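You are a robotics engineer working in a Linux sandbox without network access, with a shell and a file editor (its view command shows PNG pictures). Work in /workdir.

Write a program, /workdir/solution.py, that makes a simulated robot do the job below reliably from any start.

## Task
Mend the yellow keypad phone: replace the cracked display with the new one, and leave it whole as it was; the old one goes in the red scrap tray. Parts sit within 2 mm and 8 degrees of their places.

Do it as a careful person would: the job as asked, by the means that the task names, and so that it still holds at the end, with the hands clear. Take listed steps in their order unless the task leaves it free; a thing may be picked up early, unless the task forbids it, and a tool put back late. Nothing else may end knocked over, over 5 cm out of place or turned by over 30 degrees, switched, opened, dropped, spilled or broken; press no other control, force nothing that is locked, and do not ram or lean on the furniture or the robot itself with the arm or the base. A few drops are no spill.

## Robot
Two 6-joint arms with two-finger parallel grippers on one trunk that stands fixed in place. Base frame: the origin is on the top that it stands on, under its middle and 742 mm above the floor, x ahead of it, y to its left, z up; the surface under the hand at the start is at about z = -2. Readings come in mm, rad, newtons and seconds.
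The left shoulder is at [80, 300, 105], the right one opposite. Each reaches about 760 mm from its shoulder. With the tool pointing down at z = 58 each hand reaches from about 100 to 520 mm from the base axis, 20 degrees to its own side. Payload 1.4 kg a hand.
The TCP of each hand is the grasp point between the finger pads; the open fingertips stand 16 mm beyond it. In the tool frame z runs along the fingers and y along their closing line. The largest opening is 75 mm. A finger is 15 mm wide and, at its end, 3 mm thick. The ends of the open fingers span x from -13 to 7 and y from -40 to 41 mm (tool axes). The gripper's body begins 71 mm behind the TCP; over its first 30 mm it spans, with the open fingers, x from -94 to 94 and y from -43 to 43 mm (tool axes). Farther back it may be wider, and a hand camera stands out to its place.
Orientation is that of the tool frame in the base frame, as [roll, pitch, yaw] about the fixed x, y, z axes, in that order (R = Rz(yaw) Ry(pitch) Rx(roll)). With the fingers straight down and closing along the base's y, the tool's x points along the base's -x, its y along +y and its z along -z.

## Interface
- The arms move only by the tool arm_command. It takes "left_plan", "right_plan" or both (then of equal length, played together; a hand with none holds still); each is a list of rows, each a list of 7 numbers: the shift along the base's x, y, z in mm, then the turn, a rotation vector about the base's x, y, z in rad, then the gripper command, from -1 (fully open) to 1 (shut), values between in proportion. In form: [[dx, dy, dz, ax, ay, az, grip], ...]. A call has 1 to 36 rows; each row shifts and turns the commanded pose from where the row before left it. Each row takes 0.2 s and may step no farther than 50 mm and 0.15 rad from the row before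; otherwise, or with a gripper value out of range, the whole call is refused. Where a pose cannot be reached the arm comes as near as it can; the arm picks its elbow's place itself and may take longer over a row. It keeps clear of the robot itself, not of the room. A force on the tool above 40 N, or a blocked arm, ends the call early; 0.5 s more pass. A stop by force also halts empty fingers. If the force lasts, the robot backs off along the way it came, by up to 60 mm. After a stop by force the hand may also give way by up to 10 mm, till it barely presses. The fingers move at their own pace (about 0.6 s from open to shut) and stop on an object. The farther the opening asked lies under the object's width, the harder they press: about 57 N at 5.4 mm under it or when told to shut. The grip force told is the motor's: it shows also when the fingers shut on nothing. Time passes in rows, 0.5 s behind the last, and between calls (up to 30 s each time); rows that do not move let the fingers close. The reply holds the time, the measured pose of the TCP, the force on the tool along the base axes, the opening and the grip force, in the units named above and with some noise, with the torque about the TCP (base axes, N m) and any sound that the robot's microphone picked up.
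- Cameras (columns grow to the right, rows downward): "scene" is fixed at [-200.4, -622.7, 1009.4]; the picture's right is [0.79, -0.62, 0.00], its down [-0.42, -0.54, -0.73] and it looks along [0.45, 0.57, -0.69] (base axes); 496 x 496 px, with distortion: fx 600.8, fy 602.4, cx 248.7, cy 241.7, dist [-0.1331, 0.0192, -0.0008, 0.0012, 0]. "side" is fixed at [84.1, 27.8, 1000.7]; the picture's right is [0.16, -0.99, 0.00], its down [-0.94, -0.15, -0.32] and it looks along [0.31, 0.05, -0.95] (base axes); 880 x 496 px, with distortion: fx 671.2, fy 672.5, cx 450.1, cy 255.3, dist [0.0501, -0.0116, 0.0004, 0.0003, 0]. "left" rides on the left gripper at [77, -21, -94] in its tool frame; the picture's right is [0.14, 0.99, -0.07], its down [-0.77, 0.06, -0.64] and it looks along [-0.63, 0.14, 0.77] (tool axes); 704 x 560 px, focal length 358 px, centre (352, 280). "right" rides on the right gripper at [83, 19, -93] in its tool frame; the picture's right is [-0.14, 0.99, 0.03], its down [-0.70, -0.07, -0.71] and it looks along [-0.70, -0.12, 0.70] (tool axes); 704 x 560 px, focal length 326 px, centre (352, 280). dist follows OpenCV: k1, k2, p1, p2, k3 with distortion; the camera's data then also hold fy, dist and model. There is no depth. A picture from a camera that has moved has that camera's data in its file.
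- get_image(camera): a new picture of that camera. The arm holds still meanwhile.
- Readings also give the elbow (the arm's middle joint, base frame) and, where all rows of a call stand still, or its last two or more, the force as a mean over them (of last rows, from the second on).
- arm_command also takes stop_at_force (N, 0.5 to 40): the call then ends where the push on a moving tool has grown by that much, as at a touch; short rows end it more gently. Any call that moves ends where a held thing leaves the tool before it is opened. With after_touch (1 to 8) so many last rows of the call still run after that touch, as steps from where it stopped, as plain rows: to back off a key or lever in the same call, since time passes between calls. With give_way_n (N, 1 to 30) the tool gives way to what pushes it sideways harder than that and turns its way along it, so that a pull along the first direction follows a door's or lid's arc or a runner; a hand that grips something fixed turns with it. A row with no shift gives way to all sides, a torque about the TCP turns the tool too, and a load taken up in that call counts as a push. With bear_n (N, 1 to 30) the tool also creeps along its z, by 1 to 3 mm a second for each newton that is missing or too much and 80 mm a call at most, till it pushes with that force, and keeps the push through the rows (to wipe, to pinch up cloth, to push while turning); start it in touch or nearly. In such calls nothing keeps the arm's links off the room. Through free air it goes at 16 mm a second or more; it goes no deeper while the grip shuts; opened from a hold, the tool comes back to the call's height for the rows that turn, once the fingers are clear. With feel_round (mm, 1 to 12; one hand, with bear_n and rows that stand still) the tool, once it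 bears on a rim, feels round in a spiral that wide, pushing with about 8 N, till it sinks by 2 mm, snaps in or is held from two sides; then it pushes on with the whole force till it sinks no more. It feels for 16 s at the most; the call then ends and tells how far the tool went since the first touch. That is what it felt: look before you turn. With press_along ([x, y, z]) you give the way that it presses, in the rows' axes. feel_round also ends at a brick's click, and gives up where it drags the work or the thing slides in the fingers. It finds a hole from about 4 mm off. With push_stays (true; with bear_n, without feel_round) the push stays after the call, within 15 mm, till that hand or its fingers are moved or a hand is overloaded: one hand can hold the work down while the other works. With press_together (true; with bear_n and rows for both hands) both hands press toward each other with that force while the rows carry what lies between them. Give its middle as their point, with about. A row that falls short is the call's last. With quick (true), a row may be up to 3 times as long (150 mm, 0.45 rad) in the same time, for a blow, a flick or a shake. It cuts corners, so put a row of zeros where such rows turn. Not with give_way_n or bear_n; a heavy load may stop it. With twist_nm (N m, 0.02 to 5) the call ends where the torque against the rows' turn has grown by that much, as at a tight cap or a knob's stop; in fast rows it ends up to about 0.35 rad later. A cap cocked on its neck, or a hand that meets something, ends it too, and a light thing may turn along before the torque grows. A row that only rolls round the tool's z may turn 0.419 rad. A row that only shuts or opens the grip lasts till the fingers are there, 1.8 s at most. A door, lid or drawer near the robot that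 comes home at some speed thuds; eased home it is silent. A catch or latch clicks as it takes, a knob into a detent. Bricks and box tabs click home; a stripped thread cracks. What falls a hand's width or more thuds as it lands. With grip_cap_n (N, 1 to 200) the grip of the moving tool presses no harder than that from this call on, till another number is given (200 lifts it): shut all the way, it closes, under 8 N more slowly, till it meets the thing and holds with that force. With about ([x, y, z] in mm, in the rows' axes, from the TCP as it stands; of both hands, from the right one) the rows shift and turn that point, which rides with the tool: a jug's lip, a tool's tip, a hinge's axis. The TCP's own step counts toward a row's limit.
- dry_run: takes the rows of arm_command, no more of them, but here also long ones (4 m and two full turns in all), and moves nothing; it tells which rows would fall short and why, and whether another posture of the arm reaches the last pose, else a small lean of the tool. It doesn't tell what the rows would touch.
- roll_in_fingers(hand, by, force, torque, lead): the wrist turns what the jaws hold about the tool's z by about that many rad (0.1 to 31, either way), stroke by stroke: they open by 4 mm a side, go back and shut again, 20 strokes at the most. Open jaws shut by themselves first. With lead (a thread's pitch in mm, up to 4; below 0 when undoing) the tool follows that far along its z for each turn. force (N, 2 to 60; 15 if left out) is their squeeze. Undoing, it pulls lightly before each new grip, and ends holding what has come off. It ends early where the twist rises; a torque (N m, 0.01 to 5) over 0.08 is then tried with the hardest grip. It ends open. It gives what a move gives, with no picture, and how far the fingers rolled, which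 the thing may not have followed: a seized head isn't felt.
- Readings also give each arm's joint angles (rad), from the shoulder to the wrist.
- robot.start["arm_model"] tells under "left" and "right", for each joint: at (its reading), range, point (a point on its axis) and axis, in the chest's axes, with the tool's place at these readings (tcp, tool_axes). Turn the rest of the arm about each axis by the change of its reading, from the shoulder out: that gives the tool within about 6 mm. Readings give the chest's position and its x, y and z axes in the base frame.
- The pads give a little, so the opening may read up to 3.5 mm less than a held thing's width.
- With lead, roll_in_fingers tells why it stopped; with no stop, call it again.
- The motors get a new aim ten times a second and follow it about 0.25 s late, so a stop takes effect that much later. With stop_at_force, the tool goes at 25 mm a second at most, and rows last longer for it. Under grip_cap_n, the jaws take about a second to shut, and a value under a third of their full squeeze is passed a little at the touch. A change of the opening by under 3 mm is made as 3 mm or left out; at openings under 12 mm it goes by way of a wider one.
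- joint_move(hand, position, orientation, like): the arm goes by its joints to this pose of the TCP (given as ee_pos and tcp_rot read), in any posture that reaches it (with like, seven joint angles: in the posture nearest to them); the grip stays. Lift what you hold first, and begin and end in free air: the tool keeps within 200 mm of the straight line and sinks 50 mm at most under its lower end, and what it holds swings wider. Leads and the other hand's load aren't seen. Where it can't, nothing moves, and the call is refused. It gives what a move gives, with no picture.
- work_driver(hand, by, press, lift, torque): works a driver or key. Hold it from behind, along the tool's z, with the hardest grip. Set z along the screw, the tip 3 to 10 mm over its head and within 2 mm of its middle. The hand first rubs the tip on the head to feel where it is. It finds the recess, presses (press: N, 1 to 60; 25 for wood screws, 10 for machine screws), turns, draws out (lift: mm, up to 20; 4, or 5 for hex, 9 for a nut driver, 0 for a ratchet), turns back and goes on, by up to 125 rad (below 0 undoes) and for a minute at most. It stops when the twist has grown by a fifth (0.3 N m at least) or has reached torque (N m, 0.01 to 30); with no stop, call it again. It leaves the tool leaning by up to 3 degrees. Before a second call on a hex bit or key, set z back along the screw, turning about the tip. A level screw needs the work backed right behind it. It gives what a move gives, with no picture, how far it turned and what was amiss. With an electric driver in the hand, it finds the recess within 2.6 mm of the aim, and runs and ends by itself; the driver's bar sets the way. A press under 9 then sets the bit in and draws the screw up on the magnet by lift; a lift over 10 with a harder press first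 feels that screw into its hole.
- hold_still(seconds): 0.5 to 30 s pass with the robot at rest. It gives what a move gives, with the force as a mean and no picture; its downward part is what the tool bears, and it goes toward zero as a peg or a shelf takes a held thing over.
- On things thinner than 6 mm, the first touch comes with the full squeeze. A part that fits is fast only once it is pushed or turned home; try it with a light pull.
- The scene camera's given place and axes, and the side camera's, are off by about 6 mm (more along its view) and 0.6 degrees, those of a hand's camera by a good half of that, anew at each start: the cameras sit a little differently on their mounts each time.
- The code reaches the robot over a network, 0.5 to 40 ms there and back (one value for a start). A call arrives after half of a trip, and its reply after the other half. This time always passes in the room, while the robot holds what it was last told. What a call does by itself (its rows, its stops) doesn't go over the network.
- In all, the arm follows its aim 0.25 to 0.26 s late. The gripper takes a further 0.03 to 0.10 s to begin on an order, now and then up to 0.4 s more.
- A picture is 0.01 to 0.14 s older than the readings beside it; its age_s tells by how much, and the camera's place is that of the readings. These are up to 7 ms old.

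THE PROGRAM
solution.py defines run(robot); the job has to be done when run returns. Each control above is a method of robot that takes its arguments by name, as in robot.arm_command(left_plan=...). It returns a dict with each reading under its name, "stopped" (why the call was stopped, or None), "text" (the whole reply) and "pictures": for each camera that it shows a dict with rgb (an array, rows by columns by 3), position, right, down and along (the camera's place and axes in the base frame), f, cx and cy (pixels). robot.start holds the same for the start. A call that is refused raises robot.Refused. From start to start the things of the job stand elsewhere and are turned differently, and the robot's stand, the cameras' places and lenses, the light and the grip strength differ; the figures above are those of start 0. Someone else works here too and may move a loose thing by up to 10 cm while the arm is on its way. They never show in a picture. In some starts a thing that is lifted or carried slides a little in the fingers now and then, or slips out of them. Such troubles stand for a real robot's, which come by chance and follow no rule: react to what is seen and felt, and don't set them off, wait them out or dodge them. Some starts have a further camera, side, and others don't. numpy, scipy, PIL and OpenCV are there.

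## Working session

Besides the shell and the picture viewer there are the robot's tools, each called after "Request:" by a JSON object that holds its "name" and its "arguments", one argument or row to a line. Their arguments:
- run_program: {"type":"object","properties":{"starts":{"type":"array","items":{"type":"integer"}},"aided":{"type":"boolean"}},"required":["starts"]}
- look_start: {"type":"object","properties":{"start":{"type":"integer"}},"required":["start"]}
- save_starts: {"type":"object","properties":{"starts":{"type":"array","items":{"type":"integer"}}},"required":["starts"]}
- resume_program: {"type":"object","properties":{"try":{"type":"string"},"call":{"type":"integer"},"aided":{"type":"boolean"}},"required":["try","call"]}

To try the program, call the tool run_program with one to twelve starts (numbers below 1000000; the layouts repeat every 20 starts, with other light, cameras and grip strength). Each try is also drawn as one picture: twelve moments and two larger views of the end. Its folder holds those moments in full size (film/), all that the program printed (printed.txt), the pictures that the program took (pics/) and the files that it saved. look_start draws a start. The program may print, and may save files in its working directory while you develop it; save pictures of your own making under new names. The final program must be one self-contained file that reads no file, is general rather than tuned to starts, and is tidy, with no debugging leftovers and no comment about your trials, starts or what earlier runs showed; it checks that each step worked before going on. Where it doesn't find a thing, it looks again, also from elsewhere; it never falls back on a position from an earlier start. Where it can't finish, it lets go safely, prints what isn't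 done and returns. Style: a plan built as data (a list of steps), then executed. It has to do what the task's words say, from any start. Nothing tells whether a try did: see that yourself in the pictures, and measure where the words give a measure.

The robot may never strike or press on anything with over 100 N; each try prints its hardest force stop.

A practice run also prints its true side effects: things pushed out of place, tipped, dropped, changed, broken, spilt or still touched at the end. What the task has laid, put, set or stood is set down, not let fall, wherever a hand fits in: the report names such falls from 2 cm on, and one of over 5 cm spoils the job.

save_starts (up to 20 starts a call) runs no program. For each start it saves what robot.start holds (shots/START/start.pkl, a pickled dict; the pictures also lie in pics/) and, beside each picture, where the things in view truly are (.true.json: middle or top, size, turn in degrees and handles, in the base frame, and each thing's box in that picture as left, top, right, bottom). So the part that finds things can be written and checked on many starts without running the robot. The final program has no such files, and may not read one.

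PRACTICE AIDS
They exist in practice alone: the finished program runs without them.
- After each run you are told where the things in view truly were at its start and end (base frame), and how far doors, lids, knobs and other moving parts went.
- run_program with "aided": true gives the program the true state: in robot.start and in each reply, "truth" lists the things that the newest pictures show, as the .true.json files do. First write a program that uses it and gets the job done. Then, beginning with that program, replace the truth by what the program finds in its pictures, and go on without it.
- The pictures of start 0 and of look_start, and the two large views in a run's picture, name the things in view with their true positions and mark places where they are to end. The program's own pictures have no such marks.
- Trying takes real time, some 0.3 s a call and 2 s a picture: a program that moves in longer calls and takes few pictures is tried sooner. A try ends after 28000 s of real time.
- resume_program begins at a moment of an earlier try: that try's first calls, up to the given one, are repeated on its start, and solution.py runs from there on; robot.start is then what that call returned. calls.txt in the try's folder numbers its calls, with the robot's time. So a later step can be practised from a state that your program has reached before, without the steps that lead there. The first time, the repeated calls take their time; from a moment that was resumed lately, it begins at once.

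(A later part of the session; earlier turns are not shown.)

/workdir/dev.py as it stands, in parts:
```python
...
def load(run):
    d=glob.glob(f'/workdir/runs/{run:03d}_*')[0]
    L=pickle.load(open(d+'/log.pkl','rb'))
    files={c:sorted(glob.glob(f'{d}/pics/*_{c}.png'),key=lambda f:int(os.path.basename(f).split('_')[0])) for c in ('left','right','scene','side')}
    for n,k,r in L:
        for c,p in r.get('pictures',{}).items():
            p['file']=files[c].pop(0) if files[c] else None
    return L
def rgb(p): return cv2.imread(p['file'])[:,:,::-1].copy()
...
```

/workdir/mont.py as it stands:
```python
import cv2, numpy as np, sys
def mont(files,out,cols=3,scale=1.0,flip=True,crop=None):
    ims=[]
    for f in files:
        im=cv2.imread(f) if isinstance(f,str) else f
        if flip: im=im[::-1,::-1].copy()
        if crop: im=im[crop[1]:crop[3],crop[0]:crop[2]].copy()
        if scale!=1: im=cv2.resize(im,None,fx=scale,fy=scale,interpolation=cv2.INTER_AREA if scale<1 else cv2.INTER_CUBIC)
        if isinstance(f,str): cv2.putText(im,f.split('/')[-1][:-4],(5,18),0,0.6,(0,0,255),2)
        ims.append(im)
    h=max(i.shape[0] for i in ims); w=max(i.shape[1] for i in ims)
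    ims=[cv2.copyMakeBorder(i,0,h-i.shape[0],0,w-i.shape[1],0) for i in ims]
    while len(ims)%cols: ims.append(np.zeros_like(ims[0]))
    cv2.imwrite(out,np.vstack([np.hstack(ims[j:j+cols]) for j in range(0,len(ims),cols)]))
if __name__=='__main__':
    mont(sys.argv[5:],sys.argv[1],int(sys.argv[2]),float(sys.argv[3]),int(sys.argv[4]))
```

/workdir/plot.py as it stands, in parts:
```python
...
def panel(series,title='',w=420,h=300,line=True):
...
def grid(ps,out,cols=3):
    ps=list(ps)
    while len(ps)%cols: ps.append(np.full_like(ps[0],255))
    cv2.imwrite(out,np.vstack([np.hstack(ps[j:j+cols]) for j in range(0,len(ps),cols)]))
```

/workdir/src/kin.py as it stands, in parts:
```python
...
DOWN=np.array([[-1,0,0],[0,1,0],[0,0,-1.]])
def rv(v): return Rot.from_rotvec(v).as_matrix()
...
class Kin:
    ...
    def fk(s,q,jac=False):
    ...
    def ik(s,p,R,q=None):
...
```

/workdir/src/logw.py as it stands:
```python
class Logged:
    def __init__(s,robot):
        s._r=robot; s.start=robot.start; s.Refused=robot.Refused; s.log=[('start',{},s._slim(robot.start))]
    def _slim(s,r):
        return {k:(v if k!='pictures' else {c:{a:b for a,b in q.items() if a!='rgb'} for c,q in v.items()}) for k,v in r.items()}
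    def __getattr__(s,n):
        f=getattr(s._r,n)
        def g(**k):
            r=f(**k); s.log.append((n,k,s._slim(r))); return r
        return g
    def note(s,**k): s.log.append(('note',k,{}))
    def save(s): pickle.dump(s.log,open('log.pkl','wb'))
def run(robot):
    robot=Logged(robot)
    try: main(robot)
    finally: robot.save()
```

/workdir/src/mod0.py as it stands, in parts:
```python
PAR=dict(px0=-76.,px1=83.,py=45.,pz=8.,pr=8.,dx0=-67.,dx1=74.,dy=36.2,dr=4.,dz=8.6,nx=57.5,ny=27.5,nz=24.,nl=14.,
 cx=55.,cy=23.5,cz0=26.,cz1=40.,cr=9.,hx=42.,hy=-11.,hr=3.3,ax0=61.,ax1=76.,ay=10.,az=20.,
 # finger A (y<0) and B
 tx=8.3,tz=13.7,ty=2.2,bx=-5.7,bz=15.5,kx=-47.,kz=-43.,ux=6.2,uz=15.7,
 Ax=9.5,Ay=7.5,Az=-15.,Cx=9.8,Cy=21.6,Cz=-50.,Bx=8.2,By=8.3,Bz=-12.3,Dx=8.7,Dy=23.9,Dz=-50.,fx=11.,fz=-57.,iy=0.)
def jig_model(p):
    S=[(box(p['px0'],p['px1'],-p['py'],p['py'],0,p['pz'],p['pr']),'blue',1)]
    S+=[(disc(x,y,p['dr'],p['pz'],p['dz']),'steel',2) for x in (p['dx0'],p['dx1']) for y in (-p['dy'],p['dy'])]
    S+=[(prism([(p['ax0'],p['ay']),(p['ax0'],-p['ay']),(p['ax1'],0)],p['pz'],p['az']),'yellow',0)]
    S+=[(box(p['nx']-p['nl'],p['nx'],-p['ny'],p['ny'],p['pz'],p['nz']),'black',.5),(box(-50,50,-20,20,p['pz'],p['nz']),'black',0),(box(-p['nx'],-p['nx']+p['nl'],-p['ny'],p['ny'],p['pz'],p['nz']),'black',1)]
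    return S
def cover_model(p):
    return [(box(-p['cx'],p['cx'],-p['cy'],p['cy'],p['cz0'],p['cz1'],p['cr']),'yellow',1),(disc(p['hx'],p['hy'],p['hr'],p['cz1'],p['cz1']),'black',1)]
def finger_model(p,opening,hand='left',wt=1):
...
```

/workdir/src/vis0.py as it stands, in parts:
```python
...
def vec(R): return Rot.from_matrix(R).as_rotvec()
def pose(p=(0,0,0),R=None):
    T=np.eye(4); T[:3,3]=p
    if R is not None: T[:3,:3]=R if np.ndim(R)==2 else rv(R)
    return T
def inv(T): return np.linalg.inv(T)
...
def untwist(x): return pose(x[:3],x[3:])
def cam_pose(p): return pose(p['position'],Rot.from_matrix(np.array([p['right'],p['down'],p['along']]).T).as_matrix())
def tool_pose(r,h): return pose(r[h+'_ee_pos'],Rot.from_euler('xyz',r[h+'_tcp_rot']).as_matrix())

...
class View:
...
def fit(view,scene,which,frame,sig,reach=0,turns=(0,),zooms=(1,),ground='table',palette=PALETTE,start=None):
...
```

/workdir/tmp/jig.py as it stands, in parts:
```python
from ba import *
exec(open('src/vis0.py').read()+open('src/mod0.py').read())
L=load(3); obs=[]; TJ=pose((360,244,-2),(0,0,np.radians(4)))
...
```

View /workdir/tmp/m.png

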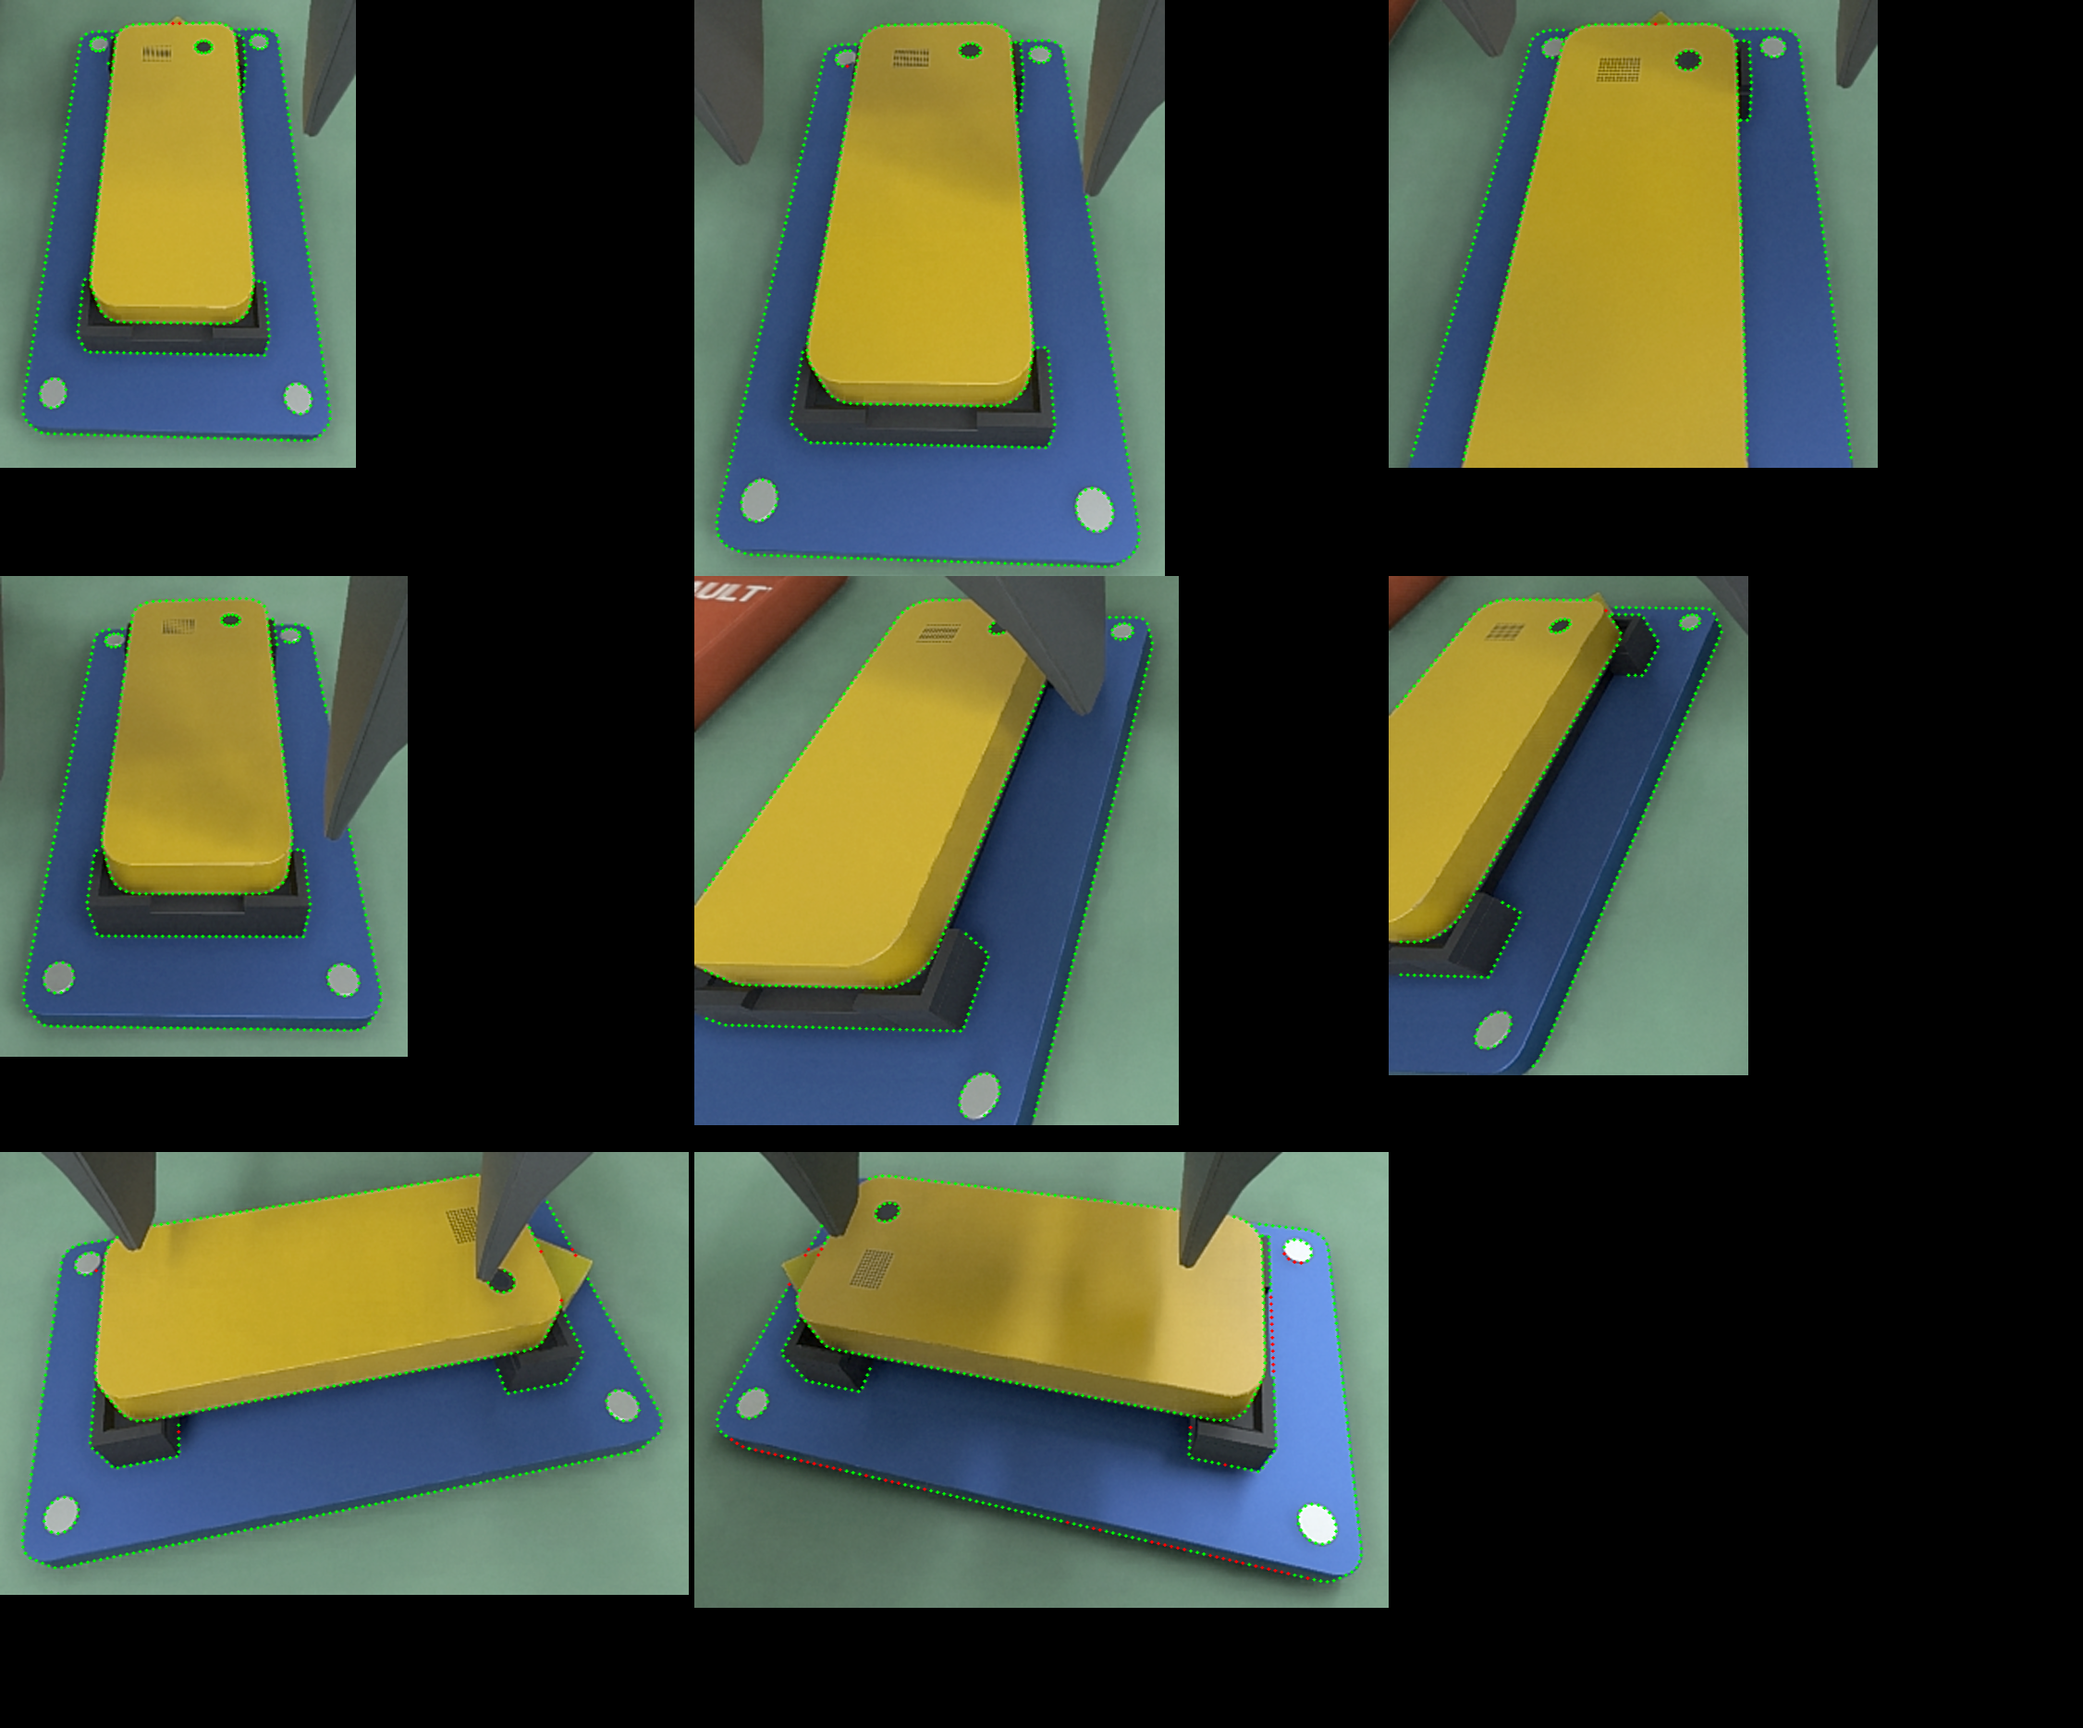

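```bash
cd /workdir; python3 - <<'EOF'
import re
s=open('src/mod0.py').read()
s=s.replace("def jig_model","PAR.update(px0=-79.75, px1=79.65, py=45.31, pz=10.05, pr=5.83, dx0=-71.0, dx1=71.0, dy=36.45, dr=3.82, dz=11.16, nx=59.32, ny=27.79, nz=27.48, nl=16.17, cy=23.54, cz0=25.59, cz1=39.81, cr=8.03, hx=42.13, hy=-10.95, hr=3.25,ax1=79.,ay=11.)\ndef jig_model",1)
open('src/mod0.py','w').write(s)
EOF
cat > tmp/a.py <<'EOF'
from ba import *
from kin import Kin
exec(open('src/vis0.py').read()+open('src/mod0.py').read())
L=load(4); TJ=pose((360,244,-2),(0,0,np.radians(4))); K=Kin(L[0][2],'left')
s=L[0][2]; p=s['pictures']['left']; p['rgb']=rgb(p)
M=fit(View(p),[(finger_model(PAR,75),inv(cam_pose(p))@tool_pose(s,'left'))],0,np.eye(4),[3,3,5,.005,.005,.005],reach=40,zooms=(.95,1,1.05),ground='bright')[0]
S=[(V*.993,c,w) for V,c,w in jig_model(PAR)+cover_model(PAR)]; TJr=TJ@untwist(np.array([-9,8.7,-2,.036,.056,.045]))
out=[]
for n,k,r in L:
    if n=='arm_command': last=r
    if n=='get_image':
        p=r['pictures']['left']; p['rgb']=rgb(p)
        T,q,E=fit(View(p),[(S,inv(cam_pose(p))@TJr),(finger_model(PAR,75,wt=0),M)],0,np.eye(4),[9,9,9,.05,.05,.05],reach=16)
        true=TJ@inv(T)@M; read=tool_pose(last,'left')
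        out.append(np.r_[K.ik(read[:3,3],read[:3,:3]),K.ik(true[:3,3],true[:3,:3]),true[:3,3]-read[:3,3],1000*vec(true[:3,:3]@read[:3,:3].T),q])
o=np.array(out); t=np.arange(len(o)); print(o[:,-1].min(),(o[:,6:12]-o[:,:6]).mean(0))
grid([panel([(t,1000*(o[:,j]-o[0,j])/10),(t,1000*((o[:,6+j]-o[:,j])-(o[:,6+j]-o[:,j]).mean()))],f'j{j} read/10, true-read',560,200) for j in range(6)]+[panel([(t,o[:,12+j])],f'd{j}',560,200) for j in range(6)],'tmp/p.png')
EOF
python3 tmp/a.py
```

```text
0.9579751671442216 [ 0.008 -0.048  0.051 -0.063 -0.014 -0.049]
```

View /workdir/tmp/p.png

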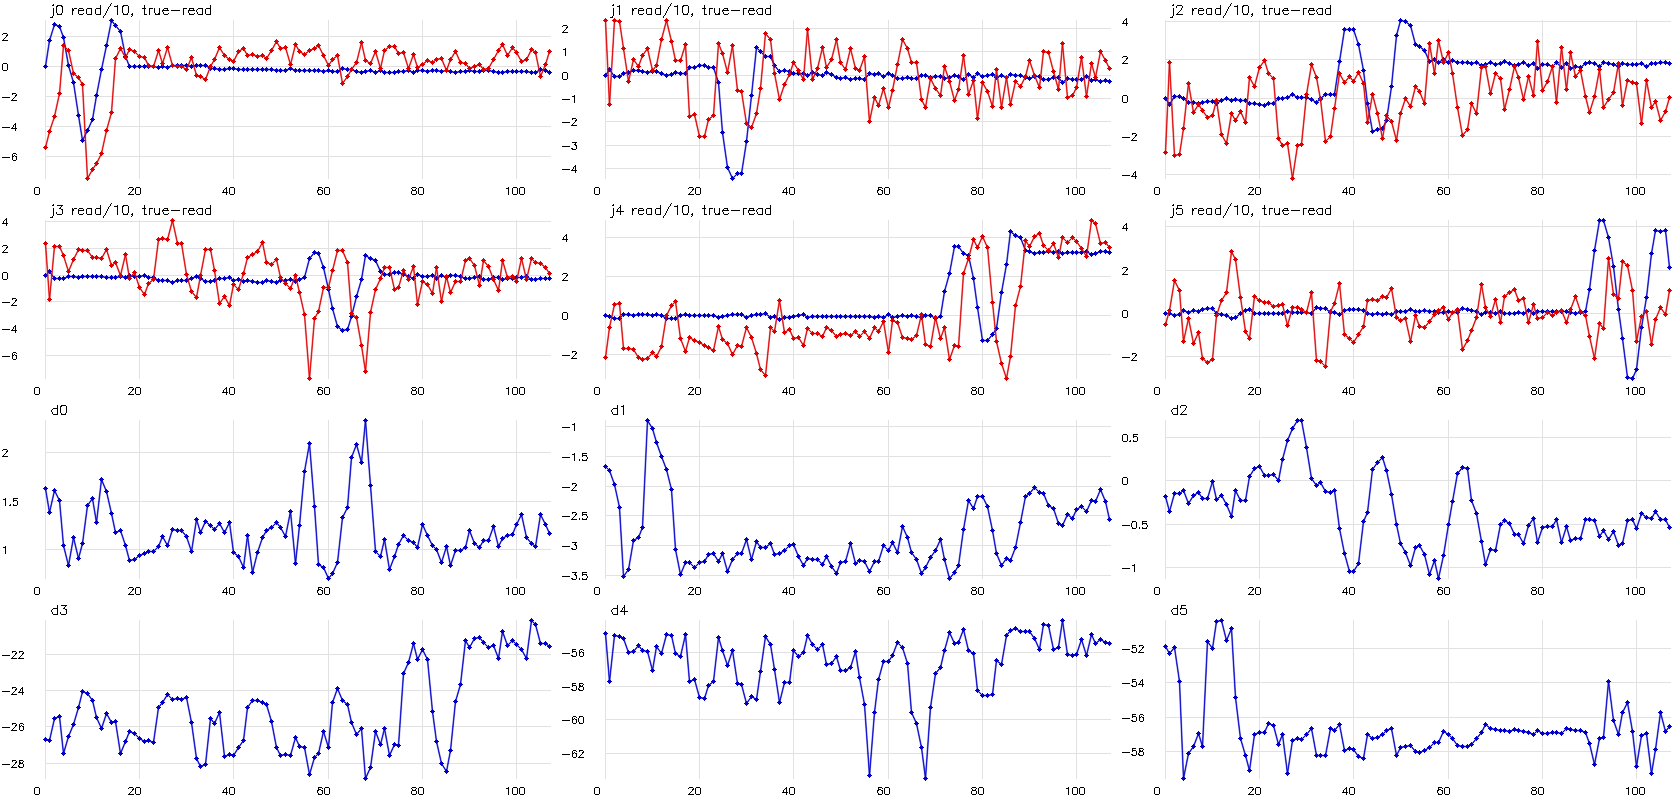

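```bash
cd /workdir; cat > src/ex4.py <<'EOF'
def main(robot):
    s=robot.start
    K=Kin(s,'left')
    st={'p':np.array(s['left_ee_pos']),'R':Rot.from_euler('xyz',s['left_tcp_rot']).as_matrix()}
    def play(qs):
        rows=[]
        for q in qs:
            p,R=K.fk(q); rows.append([*(p-st['p']),*vec(R@st['R'].T),-1]); st['p'],st['R']=p,R
        r=robot.arm_command(left_plan=rows); robot.note(qc=qs[-1])
        st['r']=r
        return K.ik(np.array(r['left_ee_pos']),Rot.from_euler('xyz',r['left_tcp_rot']).as_matrix())
    rng=np.random.default_rng(1); D=np.array([10,24,18,19,21,14])/1000
    q=K.ik(st['p'],st['R']); q1=K.ik(np.array([330,200,90.]),DOWN)
    qm=play(list(np.linspace(q,q1,8)[1:]))
    def target(): return K.ik(np.array([330,200,90.])+rng.uniform(-10,10,3),rv(rng.uniform(-.02,.02,3))@DOWN)
    np.set_printoptions(precision=1,suppress=True,linewidth=200)
    for name,amp in (('1row',[a*(-1)**i for i,a in enumerate(np.linspace(2,0,24))]),('1row short',[a*(-1)**i for i,a in enumerate(np.linspace(2,0,10))]),('2row',np.repeat([a*(-1)**i for i,a in enumerate(np.r_[np.linspace(1.5,.5,14),0])],2))):
        E=[]
        for i in range(14):
            t=target(); qm=play([t]+[t+a*D for a in amp]); E.append(np.r_[1000*(qm-t),K.fk(qm)[0]-K.fk(t)[0]])
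        print(name,np.mean(E,0),np.std(E,0))
    # ramps with feed-forward
    for n in (2,8):
        E=[]
        for i in range(14):
            t=target(); sg=np.sign(t-qm); qm=play(list(np.linspace(qm,t,n+1)+sg*D)+[t+sg*D,t]); E.append(1000*(qm-t)*sg)
        print('ramp',n,np.mean(E,0),np.std(E,0))
    # pulses
    for w in (1,2):
      for a in (.8,1,1.2,1.4,1.7):
        E=[]
        for sg in (1,1,1,1,-1,-1,-1,-1,1,-1,1,-1):
            q0=qm; qm=play([q0+sg*a*D]*w+[q0]); E.append(1000*(qm-q0)*sg)
        print('pulse',w,a,np.mean(E,0),np.std(E,0))
EOF
cat src/kin.py src/logw.py src/ex4.py > solution.py
```

```text
(no output)
```

Request:
{"name": "run_program", "arguments": {
  "starts": [0,1,2],
  "aided": true
}}

```text
start 0: the program crashed; ended at 2 s after 2 calls; force stops 0; side effects: none; picture: runs/005_start0/film.png
truly, at the start (base frame, mm): new display middle [440.0, 91.0, 11.0], turned -90.0 degrees; keypad phone front middle [360.0, 244.0, 27.0], turned -86.0 degrees; yellow phone cover middle [360.0, 244.0, 31.0], turned -86.0 degrees; red scrap tray top [424.0, 398.0, 2.0], turned -93.0 degrees; small main board middle [445.0, -197.0, 11.0], turned -86.0 degrees; small phone frame middle [333.0, -206.0, 11.0], turned -86.0 degrees; red scrap tray middle [424.0, 398.0, 9.0], turned -93.0 degrees; rear camera middle [503.0, -211.0, 12.0], turned -86.0 degrees; blue parts mat middle [391.0, -150.0, 4.0], turned -86.0 degrees; phone earpiece middle [500.0, -165.0, 11.0], turned -86.0 degrees; sim reader middle [380.0, -128.0, 11.0], turned -86.0 degrees; large shield middle [441.0, -126.0, 11.0], turned -86.0 degrees; vibration motor middle [328.0, -132.0, 11.0], turned -86.0 degrees; front camera middle [497.0,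 -119.0, 11.0], turned -86.0 degrees; leaflet middle [638.0, 277.0, 128.0], turned -85.0 degrees; memory card reader middle [377.0, -82.0, 11.0], turned -86.0 degrees
truly, at the end (base frame, mm): new display middle [440.0, 91.0, 11.0], turned -90.0 degrees; keypad phone front middle [360.0, 244.0, 27.0], turned -86.0 degrees; yellow phone cover middle [360.0, 244.0, 31.0], turned -86.0 degrees; red scrap tray top [424.0, 398.0, 2.0], turned -93.0 degrees; small main board middle [445.0, -197.0, 11.0], turned -86.0 degrees; small phone frame middle [333.0, -206.0, 11.0], turned -86.0 degrees; grey parts mat middle [352.0, 59.0, 4.0], turned -90.0 degrees; rear camera middle [503.0, -211.0, 12.0], turned -86.0 degrees; blue parts mat middle [391.0, -150.0, 4.0], turned -86.0 degrees; phone earpiece middle [500.0, -165.0, 11.0], turned -86.0 degrees; sim reader middle [380.0, -128.0, 11.0], turned -86.0 degrees; large shield middle [441.0, -126.0, 11.0], turned -86.0 degrees; vibration motor middle [328.0, -132.0, 11.0], turned -86.0 degrees; front camera middle [497.0, -119.0, 11.0], turned -86.0 degrees; memory card reader middle [377.0, -82.0, 11.0], turned -86.0 degrees; red scrap tray middle [424.0, 398.0, 9.0], turned -93.0 degrees
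Traceback (most recent call last):
  File "solution.py", line 49, in run
    try: main(robot)
         ~~~~^^^^^^^
  File "solution.py", line 70, in main
    t=target(); qm=play([t]+[t+a*D for a in amp]); E.append(np.r_[1000*(qm-t),K.fk(qm)[0]-K.fk(t)[0]])
                   ~~~~^^^^^^^^^^^^^^^^^^^^^^^^^^
  File "solution.py", line 59, in play
    r=robot.arm_command(left_plan=rows); robot.note(qc=qs[-1])
  File "solution.py", line 43, in g
    r=f(**k); s.log.append((n,k,s._slim(r))); return r
Refused: row 3 steps farther than a row can; nothing moved

start 1: the program crashed; ended at 2 s after 2 calls; force stops 0; side effects: none; picture: runs/005_start1/film.png
truly, at the start (base frame, mm): new display middle [338.0, -2.0, 11.0], turned -84.0 degrees; keypad phone front middle [314.0, 113.0, 26.0], turned -95.0 degrees; yellow phone cover middle [314.0, 113.0, 30.0], turned -95.0 degrees; red scrap tray top [433.0, 250.0, 2.0], turned -82.0 degrees; phone earpiece middle [387.0, -313.0, 11.0], turned -95.0 degrees; front camera middle [391.0, -266.0, 11.0], turned -95.0 degrees; red scrap tray middle [433.0, 250.0, 8.0], turned -82.0 degrees; rear camera middle [382.0, -359.0, 11.0], turned -95.0 degrees; headphone jack middle [395.0, -222.0, 11.0], turned -95.0 degrees; large shield middle [335.0, -265.0, 10.0], turned -95.0 degrees; small main board middle [328.0, -336.0, 10.0], turned -95.0 degrees; small shield middle [340.0, -215.0, 10.0], turned -95.0 degrees; blue parts mat middle [282.0, -280.0, 3.0], turned -95.0 degrees; memory card reader middle [279.0, -211.0, 11.0], turned -95.0 degrees; leaflet middle [547.0, -491.0, 130.0], turned -95.0 degrees; leaflet middle [603.0, 137.0, 130.0], turned -95.0 degrees
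truly, at the end (base frame, mm): new display middle [338.0, -2.0, 11.0], turned -84.0 degrees; keypad phone front middle [314.0, 113.0, 26.0], turned -95.0 degrees; yellow phone cover middle [314.0, 113.0, 30.0], turned -95.0 degrees; red scrap tray top [433.0, 250.0, 2.0], turned -82.0 degrees; phone earpiece middle [387.0, -313.0, 11.0], turned -95.0 degrees; front camera middle [391.0, -266.0, 11.0], turned -95.0 degrees; rear camera middle [382.0, -359.0, 11.0], turned -95.0 degrees; headphone jack middle [395.0, -222.0, 11.0], turned -95.0 degrees; large shield middle [335.0, -265.0, 10.0], turned -95.0 degrees; small main board middle [328.0, -336.0, 10.0], turned -95.0 degrees; red scrap tray middle [433.0, 250.0, 8.0], turned -82.0 degrees; small shield middle [340.0, -215.0, 10.0], turned -95.0 degrees; blue parts mat middle [282.0, -280.0, 3.0], turned -95.0 degrees; memory card reader middle [279.0, -211.0, 11.0], turned -95.0 degrees; leaflet middle [547.0, -491.0, 130.0], turned -95.0 degrees; charging port board middle [180.0, -210.0, 11.0], turned -95.0 degrees
Traceback (most recent call last):
  File "solution.py", line 49, in run
    try: main(robot)
         ~~~~^^^^^^^
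  File "solution.py", line 70, in main
    t=target(); qm=play([t]+[t+a*D for a in amp]); E.append(np.r_[1000*(qm-t),K.fk(qm)[0]-K.fk(t)[0]])
                   ~~~~^^^^^^^^^^^^^^^^^^^^^^^^^^
  File "solution.py", line 59, in play
    r=robot.arm_command(left_plan=rows); robot.note(qc=qs[-1])
  File "solution.py", line 43, in g
    r=f(**k); s.log.append((n,k,s._slim(r))); return r
Refused: row 3 steps farther than a row can; nothing moved

start 2: the program crashed; ended at 2 s after 2 calls; force stops 0; side effects: none; picture: runs/005_start2/film.png
truly, at the start (base frame, mm): new display middle [426.0, -15.0, 5.0], turned -95.0 degrees; keypad phone front middle [366.0, 121.0, 20.0], turned -97.0 degrees; yellow phone cover middle [366.0, 121.0, 24.0], turned -97.0 degrees; red scrap tray top [454.0, 276.0, -4.0], turned -106.0 degrees; phone earpiece middle [431.0, -306.0, 4.0], turned -97.0 degrees; large shield middle [378.0, -259.0, 4.0], turned -97.0 degrees; front camera middle [437.0, -262.0, 4.0], turned -97.0 degrees; small main board middle [370.0, -326.0, 4.0], turned -97.0 degrees; rear camera middle [426.0, -350.0, 5.0], turned -97.0 degrees; red scrap tray middle [454.0, 276.0, 2.0], turned -106.0 degrees; headphone jack middle [442.0, -221.0, 4.0], turned -97.0 degrees; small shield middle [384.0, -211.0, 4.0], turned -97.0 degrees; sim reader middle [315.0, -249.0, 4.0], turned -97.0 degrees; blue parts mat middle [322.0, -271.0, -3.0], turned -97.0 degrees; memory card reader middle [321.0, -205.0, 4.0], turned -97.0 degrees; vibration motor middle [262.0, -243.0, 4.0], turned -97.0 degrees
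truly, at the end (base frame, mm): new display middle [426.0, -15.0, 5.0], turned -95.0 degrees; keypad phone front middle [366.0, 121.0, 20.0], turned -97.0 degrees; yellow phone cover middle [366.0, 121.0, 24.0], turned -97.0 degrees; red scrap tray top [454.0, 276.0, -4.0], turned -106.0 degrees; phone earpiece middle [431.0, -306.0, 4.0], turned -97.0 degrees; large shield middle [378.0, -259.0, 4.0], turned -97.0 degrees; front camera middle [437.0, -262.0, 4.0], turned -97.0 degrees; small main board middle [370.0, -326.0, 4.0], turned -97.0 degrees; rear camera middle [426.0, -350.0, 5.0], turned -97.0 degrees; headphone jack middle [442.0, -221.0, 4.0], turned -97.0 degrees; small shield middle [384.0, -211.0, 4.0], turned -97.0 degrees; sim reader middle [315.0, -249.0, 4.0], turned -97.0 degrees; blue parts mat middle [322.0, -271.0, -3.0], turned -97.0 degrees; memory card reader middle [321.0, -205.0, 4.0], turned -97.0 degrees; red scrap tray middle [454.0, 276.0, 2.0], turned -106.0 degrees; vibration motor middle [262.0, -243.0, 4.0], turned -97.0 degrees
Traceback (most recent call last):
  File "solution.py", line 49, in run
    try: main(robot)
         ~~~~^^^^^^^
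  File "solution.py", line 70, in main
    t=target(); qm=play([t]+[t+a*D for a in amp]); E.append(np.r_[1000*(qm-t),K.fk(qm)[0]-K.fk(t)[0]])
                   ~~~~^^^^^^^^^^^^^^^^^^^^^^^^^^
  File "solution.py", line 59, in play
    r=robot.arm_command(left_plan=rows); robot.note(qc=qs[-1])
  File "solution.py", line 43, in g
    r=f(**k); s.log.append((n,k,s._slim(r))); return r
Refused: row 3 steps farther than a row can; nothing moved
```

```bash
cd /workdir; sed -i 's/D=np.array(\[10,24,18,19,21,14\])\/1000/D=np.array([10,24,18,19,21,14])\/1000; SG=np.array([1,1,-1,1,1,-1])/; s/t+a\*D for a in amp/t+a*D*SG for a in amp/; s/q0=qm; qm=play/sg=sg*SG; q0=qm; qm=play/' src/ex4.py; cat src/kin.py src/logw.py src/ex4.py > solution.py
```

```text
(no output)
```

Request:
{"name": "run_program", "arguments": {
  "starts": [0,1],
  "aided": true
}}

```text
start 0: the program crashed; ended at 2 s after 2 calls; force stops 0; side effects: none; picture: runs/006_start0/film.png
truly, at the start (base frame, mm): new display middle [440.0, 91.0, 11.0], turned -90.0 degrees; keypad phone front middle [360.0, 244.0, 27.0], turned -86.0 degrees; yellow phone cover middle [360.0, 244.0, 31.0], turned -86.0 degrees; red scrap tray top [424.0, 398.0, 2.0], turned -93.0 degrees; small main board middle [445.0, -197.0, 11.0], turned -86.0 degrees; small phone frame middle [333.0, -206.0, 11.0], turned -86.0 degrees; red scrap tray middle [424.0, 398.0, 9.0], turned -93.0 degrees; rear camera middle [503.0, -211.0, 12.0], turned -86.0 degrees; blue parts mat middle [391.0, -150.0, 4.0], turned -86.0 degrees; phone earpiece middle [500.0, -165.0, 11.0], turned -86.0 degrees; sim reader middle [380.0, -128.0, 11.0], turned -86.0 degrees; large shield middle [441.0, -126.0, 11.0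], turned -86.0 degrees; vibration motor middle [328.0, -132.0, 11.0], turned -86.0 degrees; front camera middle [497.0, -119.0, 11.0], turned -86.0 degrees; leaflet middle [638.0, 277.0, 128.0], turned -85.0 degrees; memory card reader middle [377.0, -82.0, 11.0], turned -86.0 degrees
truly, at the end (base frame, mm): new display middle [440.0, 91.0, 11.0], turned -90.0 degrees; keypad phone front middle [360.0, 244.0, 27.0], turned -86.0 degrees; yellow phone cover middle [360.0, 244.0, 31.0], turned -86.0 degrees; red scrap tray top [424.0, 398.0, 2.0], turned -93.0 degrees; small main board middle [445.0, -197.0, 11.0], turned -86.0 degrees; small phone frame middle [333.0, -206.0, 11.0], turned -86.0 degrees; grey parts mat middle [352.0, 59.0, 4.0], turned -90.0 degrees; rear camera middle [503.0, -211.0, 12.0], turned -86.0 degrees; blue parts mat middle [391.0, -150.0, 4.0], turned -86.0 degrees; phone earpiece middle [500.0, -165.0, 11.0], turned -86.0 degrees; sim reader middle [380.0, -128.0, 11.0], turned -86.0 degrees; large shield middle [441.0, -126.0, 11.0], turned -86.0 degrees; vibration motor middle [328.0, -132.0, 11.0], turned -86.0 degrees; front camera middle [497.0, -119.0, 11.0], turned -86.0 degrees; memory card reader middle [377.0, -82.0, 11.0], turned -86.0 degrees; red scrap tray middle [424.0, 398.0, 9.0], turned -93.0 degrees
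Traceback (most recent call last):
  File "solution.py", line 49, in run
    try: main(robot)
         ~~~~^^^^^^^
  File "solution.py", line 70, in main
    t=target(); qm=play([t]+[t+a*D*SG for a in amp]); E.append(np.r_[1000*(qm-t),K.fk(qm)[0]-K.fk(t)[0]])
                   ~~~~^^^^^^^^^^^^^^^^^^^^^^^^^^^^^
  File "solution.py", line 59, in play
    r=robot.arm_command(left_plan=rows); robot.note(qc=qs[-1])
  File "solution.py", line 43, in g
    r=f(**k); s.log.append((n,k,s._slim(r))); return r
Refused: row 3 steps farther than a row can; nothing moved

start 1: the program crashed; ended at 2 s after 2 calls; force stops 0; side effects: none; picture: runs/006_start1/film.png
truly, at the start (base frame, mm): new display middle [338.0, -2.0, 11.0], turned -84.0 degrees; keypad phone front middle [314.0, 113.0, 26.0], turned -95.0 degrees; yellow phone cover middle [314.0, 113.0, 30.0], turned -95.0 degrees; red scrap tray top [433.0, 250.0, 2.0], turned -82.0 degrees; phone earpiece middle [387.0, -313.0, 11.0], turned -95.0 degrees; front camera middle [391.0, -266.0, 11.0], turned -95.0 degrees; red scrap tray middle [433.0, 250.0, 8.0], turned -82.0 degrees; rear camera middle [382.0, -359.0, 11.0], turned -95.0 degrees; headphone jack middle [395.0, -222.0, 11.0], turned -95.0 degrees; large shield middle [335.0, -265.0, 10.0], turned -95.0 degrees; small main board middle [328.0, -336.0, 10.0], turned -95.0 degrees; small shield middle [340.0, -215.0, 10.0], turned -95.0 degrees; blue parts mat middle [282.0, -280.0, 3.0], turned -95.0 degrees; memory card reader middle [279.0, -211.0, 11.0], turned -95.0 degrees; leaflet middle [547.0, -491.0, 130.0], turned -95.0 degrees; leaflet middle [603.0, 137.0, 130.0], turned -95.0 degrees
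truly, at the end (base frame, mm): new display middle [338.0, -2.0, 11.0], turned -84.0 degrees; keypad phone front middle [314.0, 113.0, 26.0], turned -95.0 degrees; yellow phone cover middle [314.0, 113.0, 30.0], turned -95.0 degrees; red scrap tray top [433.0, 250.0, 2.0], turned -82.0 degrees; phone earpiece middle [387.0, -313.0, 11.0], turned -95.0 degrees; front camera middle [391.0, -266.0, 11.0], turned -95.0 degrees; rear camera middle [382.0, -359.0, 11.0], turned -95.0 degrees; headphone jack middle [395.0, -222.0, 11.0], turned -95.0 degrees; large shield middle [335.0, -265.0, 10.0], turned -95.0 degrees; small main board middle [328.0, -336.0, 10.0], turned -95.0 degrees; red scrap tray middle [433.0, 250.0, 8.0], turned -82.0 degrees; small shield middle [340.0, -215.0, 10.0], turned -95.0 degrees; blue parts mat middle [282.0, -280.0, 3.0], turned -95.0 degrees; memory card reader middle [279.0, -211.0, 11.0], turned -95.0 degrees; leaflet middle [547.0, -491.0, 130.0], turned -95.0 degrees; charging port board middle [180.0, -210.0, 11.0], turned -95.0 degrees
Traceback (most recent call last):
  File "solution.py", line 49, in run
    try: main(robot)
         ~~~~^^^^^^^
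  File "solution.py", line 70, in main
    t=target(); qm=play([t]+[t+a*D*SG for a in amp]); E.append(np.r_[1000*(qm-t),K.fk(qm)[0]-K.fk(t)[0]])
                   ~~~~^^^^^^^^^^^^^^^^^^^^^^^^^^^^^
  File "solution.py", line 59, in play
    r=robot.arm_command(left_plan=rows); robot.note(qc=qs[-1])
  File "solution.py", line 43, in g
    r=f(**k); s.log.append((n,k,s._slim(r))); return r
Refused: row 3 steps farther than a row can; nothing moved
```

```bash
cd /workdir; sed -i 's/SG=np.array(\[1,1,-1,1,1,-1\])/SG=np.array([1,1,-1,1,1,1])/; s/np.linspace(2,0/np.linspace(1.8,0/g' src/ex4.py; cat src/kin.py src/logw.py src/ex4.py > solution.py; python3 - <<'EOF'
from dev import *
from kin import *
K=Kin(pickle.load(open('shots/0/start.pkl','rb')),'left')
q=K.ik(np.array([330,200,90.]),DOWN); d=np.array([10,24,-18,19,21,14])/1000*1.8
a,b=K.fk(q+d),K.fk(q-d); print(np.linalg.norm(a[0]-b[0]),np.linalg.norm(vec(a[1]@b[1].T))); print(K.fk(q,True)[2])
EOF
```

```text
7.759092578797306 0.11837474279348939
[[-100.     -14.293 -259.458 -228.999   50.468    0.016]
 [-270.       4.552   82.63    72.929  158.47   -44.026]
 [  -0.    -267.612 -208.301   41.996  -13.322    0.   ]
 [   0.       0.303    0.303    0.303    0.953    0.   ]
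 [   0.       0.953    0.953    0.953   -0.303    0.   ]
 [  -1.       0.      -0.      -0.      -0.       1.   ]]
```

Request:
{"name": "run_program", "arguments": {
  "starts": [0],
  "aided": true
}}

```text
start 0: the program ran to its end; ended at 394 s after 191 calls; force stops 0; side effects: none; picture: runs/007_start0/film.png
truly, at the start (base frame, mm): new display middle [440.0, 91.0, 11.0], turned -90.0 degrees; keypad phone front middle [360.0, 244.0, 27.0], turned -86.0 degrees; yellow phone cover middle [360.0, 244.0, 31.0], turned -86.0 degrees; red scrap tray top [424.0, 398.0, 2.0], turned -93.0 degrees; small main board middle [445.0, -197.0, 11.0], turned -86.0 degrees; small phone frame middle [333.0, -206.0, 11.0], turned -86.0 degrees; red scrap tray middle [424.0, 398.0, 9.0], turned -93.0 degrees; rear camera middle [503.0, -211.0, 12.0], turned -86.0 degrees; blue parts mat middle [391.0, -150.0, 4.0], turned -86.0 degrees; phone earpiece middle [500.0, -165.0, 11.0], turned -86.0 degrees; sim reader middle [380.0, -128.0, 11.0], turned -86.0 degrees; large shield middle [441.0, -126.0, 11.0], turned -86.0 degrees; vibration motor middle [328.0, -132.0, 11.0], turned -86.0 degrees; front camera middle [497.0, -119.0, 11.0], turned -86.0 degrees; leaflet middle [638.0, 277.0, 128.0], turned -85.0 degrees; memory card reader middle [377.0, -82.0, 11.0], turned -86.0 degrees
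truly, at the end (base frame, mm): new display middle [440.0, 91.0, 11.0], turned -90.0 degrees; keypad phone front middle [360.0, 244.0, 27.0], turned -86.0 degrees; yellow phone cover middle [360.0, 244.0, 31.0], turned -86.0 degrees; red scrap tray top [424.0, 398.0, 2.0], turned -93.0 degrees; grey parts mat middle [352.0, 59.0, 4.0], turned -90.0 degrees; small main board middle [445.0, -197.0, 11.0], turned -86.0 degrees; small phone frame middle [333.0, -206.0, 11.0], turned -86.0 degrees; rear camera middle [503.0, -211.0, 12.0], turned -86.0 degrees; blue parts mat middle [391.0, -150.0, 4.0], turned -86.0 degrees; phone earpiece middle [500.0, -165.0, 11.0], turned -86.0 degrees; sim reader middle [380.0, -128.0, 11.0], turned -86.0 degrees; large shield middle [441.0, -126.0, 11.0], turned -86.0 degrees; vibration motor middle [328.0, -132.0, 11.0], turned -86.0 degrees; front camera middle [497.0, -119.0, 11.0], turned -86.0 degrees; memory card reader middle [377.0, -82.0, 11.0], turned -86.0 degrees; small shield middle [438.0, -76.0, 11.0], turned -86.0 degrees
1row [ 2.4  6.6 -1.3  5.9  3.4  4.1 -1.1  0.1 -1.3] [2.6 6.1 6.  9.3 6.1 3.2 1.3 1.3 1. ]
1row short [  5.1   9.8 -11.1  10.5   4.7   4.8   0.1  -0.9   0.1] [ 2.6  7.9  6.1 10.   4.6  4.5  1.7  1.4  1.7]
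2row [ 1.8  5.5 -5.5  8.4  2.3  2.  -0.6 -0.  -0. ] [1.6 2.5 2.9 2.5 1.2 1.2 0.7 0.3 0.8]
ramp 2 [-1.7 -4.6 -3.8 -4.1 -2.7 -2.2] [4.2 5.6 7.1 8.5 4.3 3.6]
ramp 8 [-0.7 -4.2 -4.4 -2.8 -1.9  0.7] [3.7 7.  7.  8.3 2.8 3.8]
pulse 1 0.8 [0.8 0.2 0.3 0.5 0.4 0.1] [0.8 0.7 0.7 0.8 0.6 0.8]
pulse 1 1 [ 1.  -0.2 -0.4 -0.3  0.   0.2] [1.3 0.4 0.4 0.6 0.3 0.7]
pulse 1 1.2 [1.1 0.3 0.6 0.9 0.  0.5] [1.4 0.6 1.2 1.1 0.5 0.9]
pulse 1 1.4 [1.7 1.  1.  1.8 0.4 1.1] [2.2 1.6 1.6 1.9 1.1 1.2]
pulse 1 1.7 [1.6 2.8 1.8 2.1 1.7 2.6] [3.3 3.4 2.8 2.2 2.1 1.9]
pulse 2 0.8 [1.3 0.9 1.2 0.8 0.2 1.1] [1.9 2.1 2.5 1.4 0.6 1.8]
pulse 2 1 [0.5 1.5 1.5 1.5 0.1 0.4] [1.  1.7 2.3 1.8 0.6 0.9]
pulse 2 1.2 [1.7 4.5 3.9 2.8 2.3 3. ] [2.6 4.6 4.5 3.3 2.4 2.5]
pulse 2 1.4 [2.3 5.1 5.3 4.5 2.  3.9] [3.1 5.2 5.6 4.9 2.1 4.2]
pulse 2 1.7 [2.  8.8 6.3 5.8 6.6 6.3] [4.  7.7 5.9 5.2 2.8 1.9]
```

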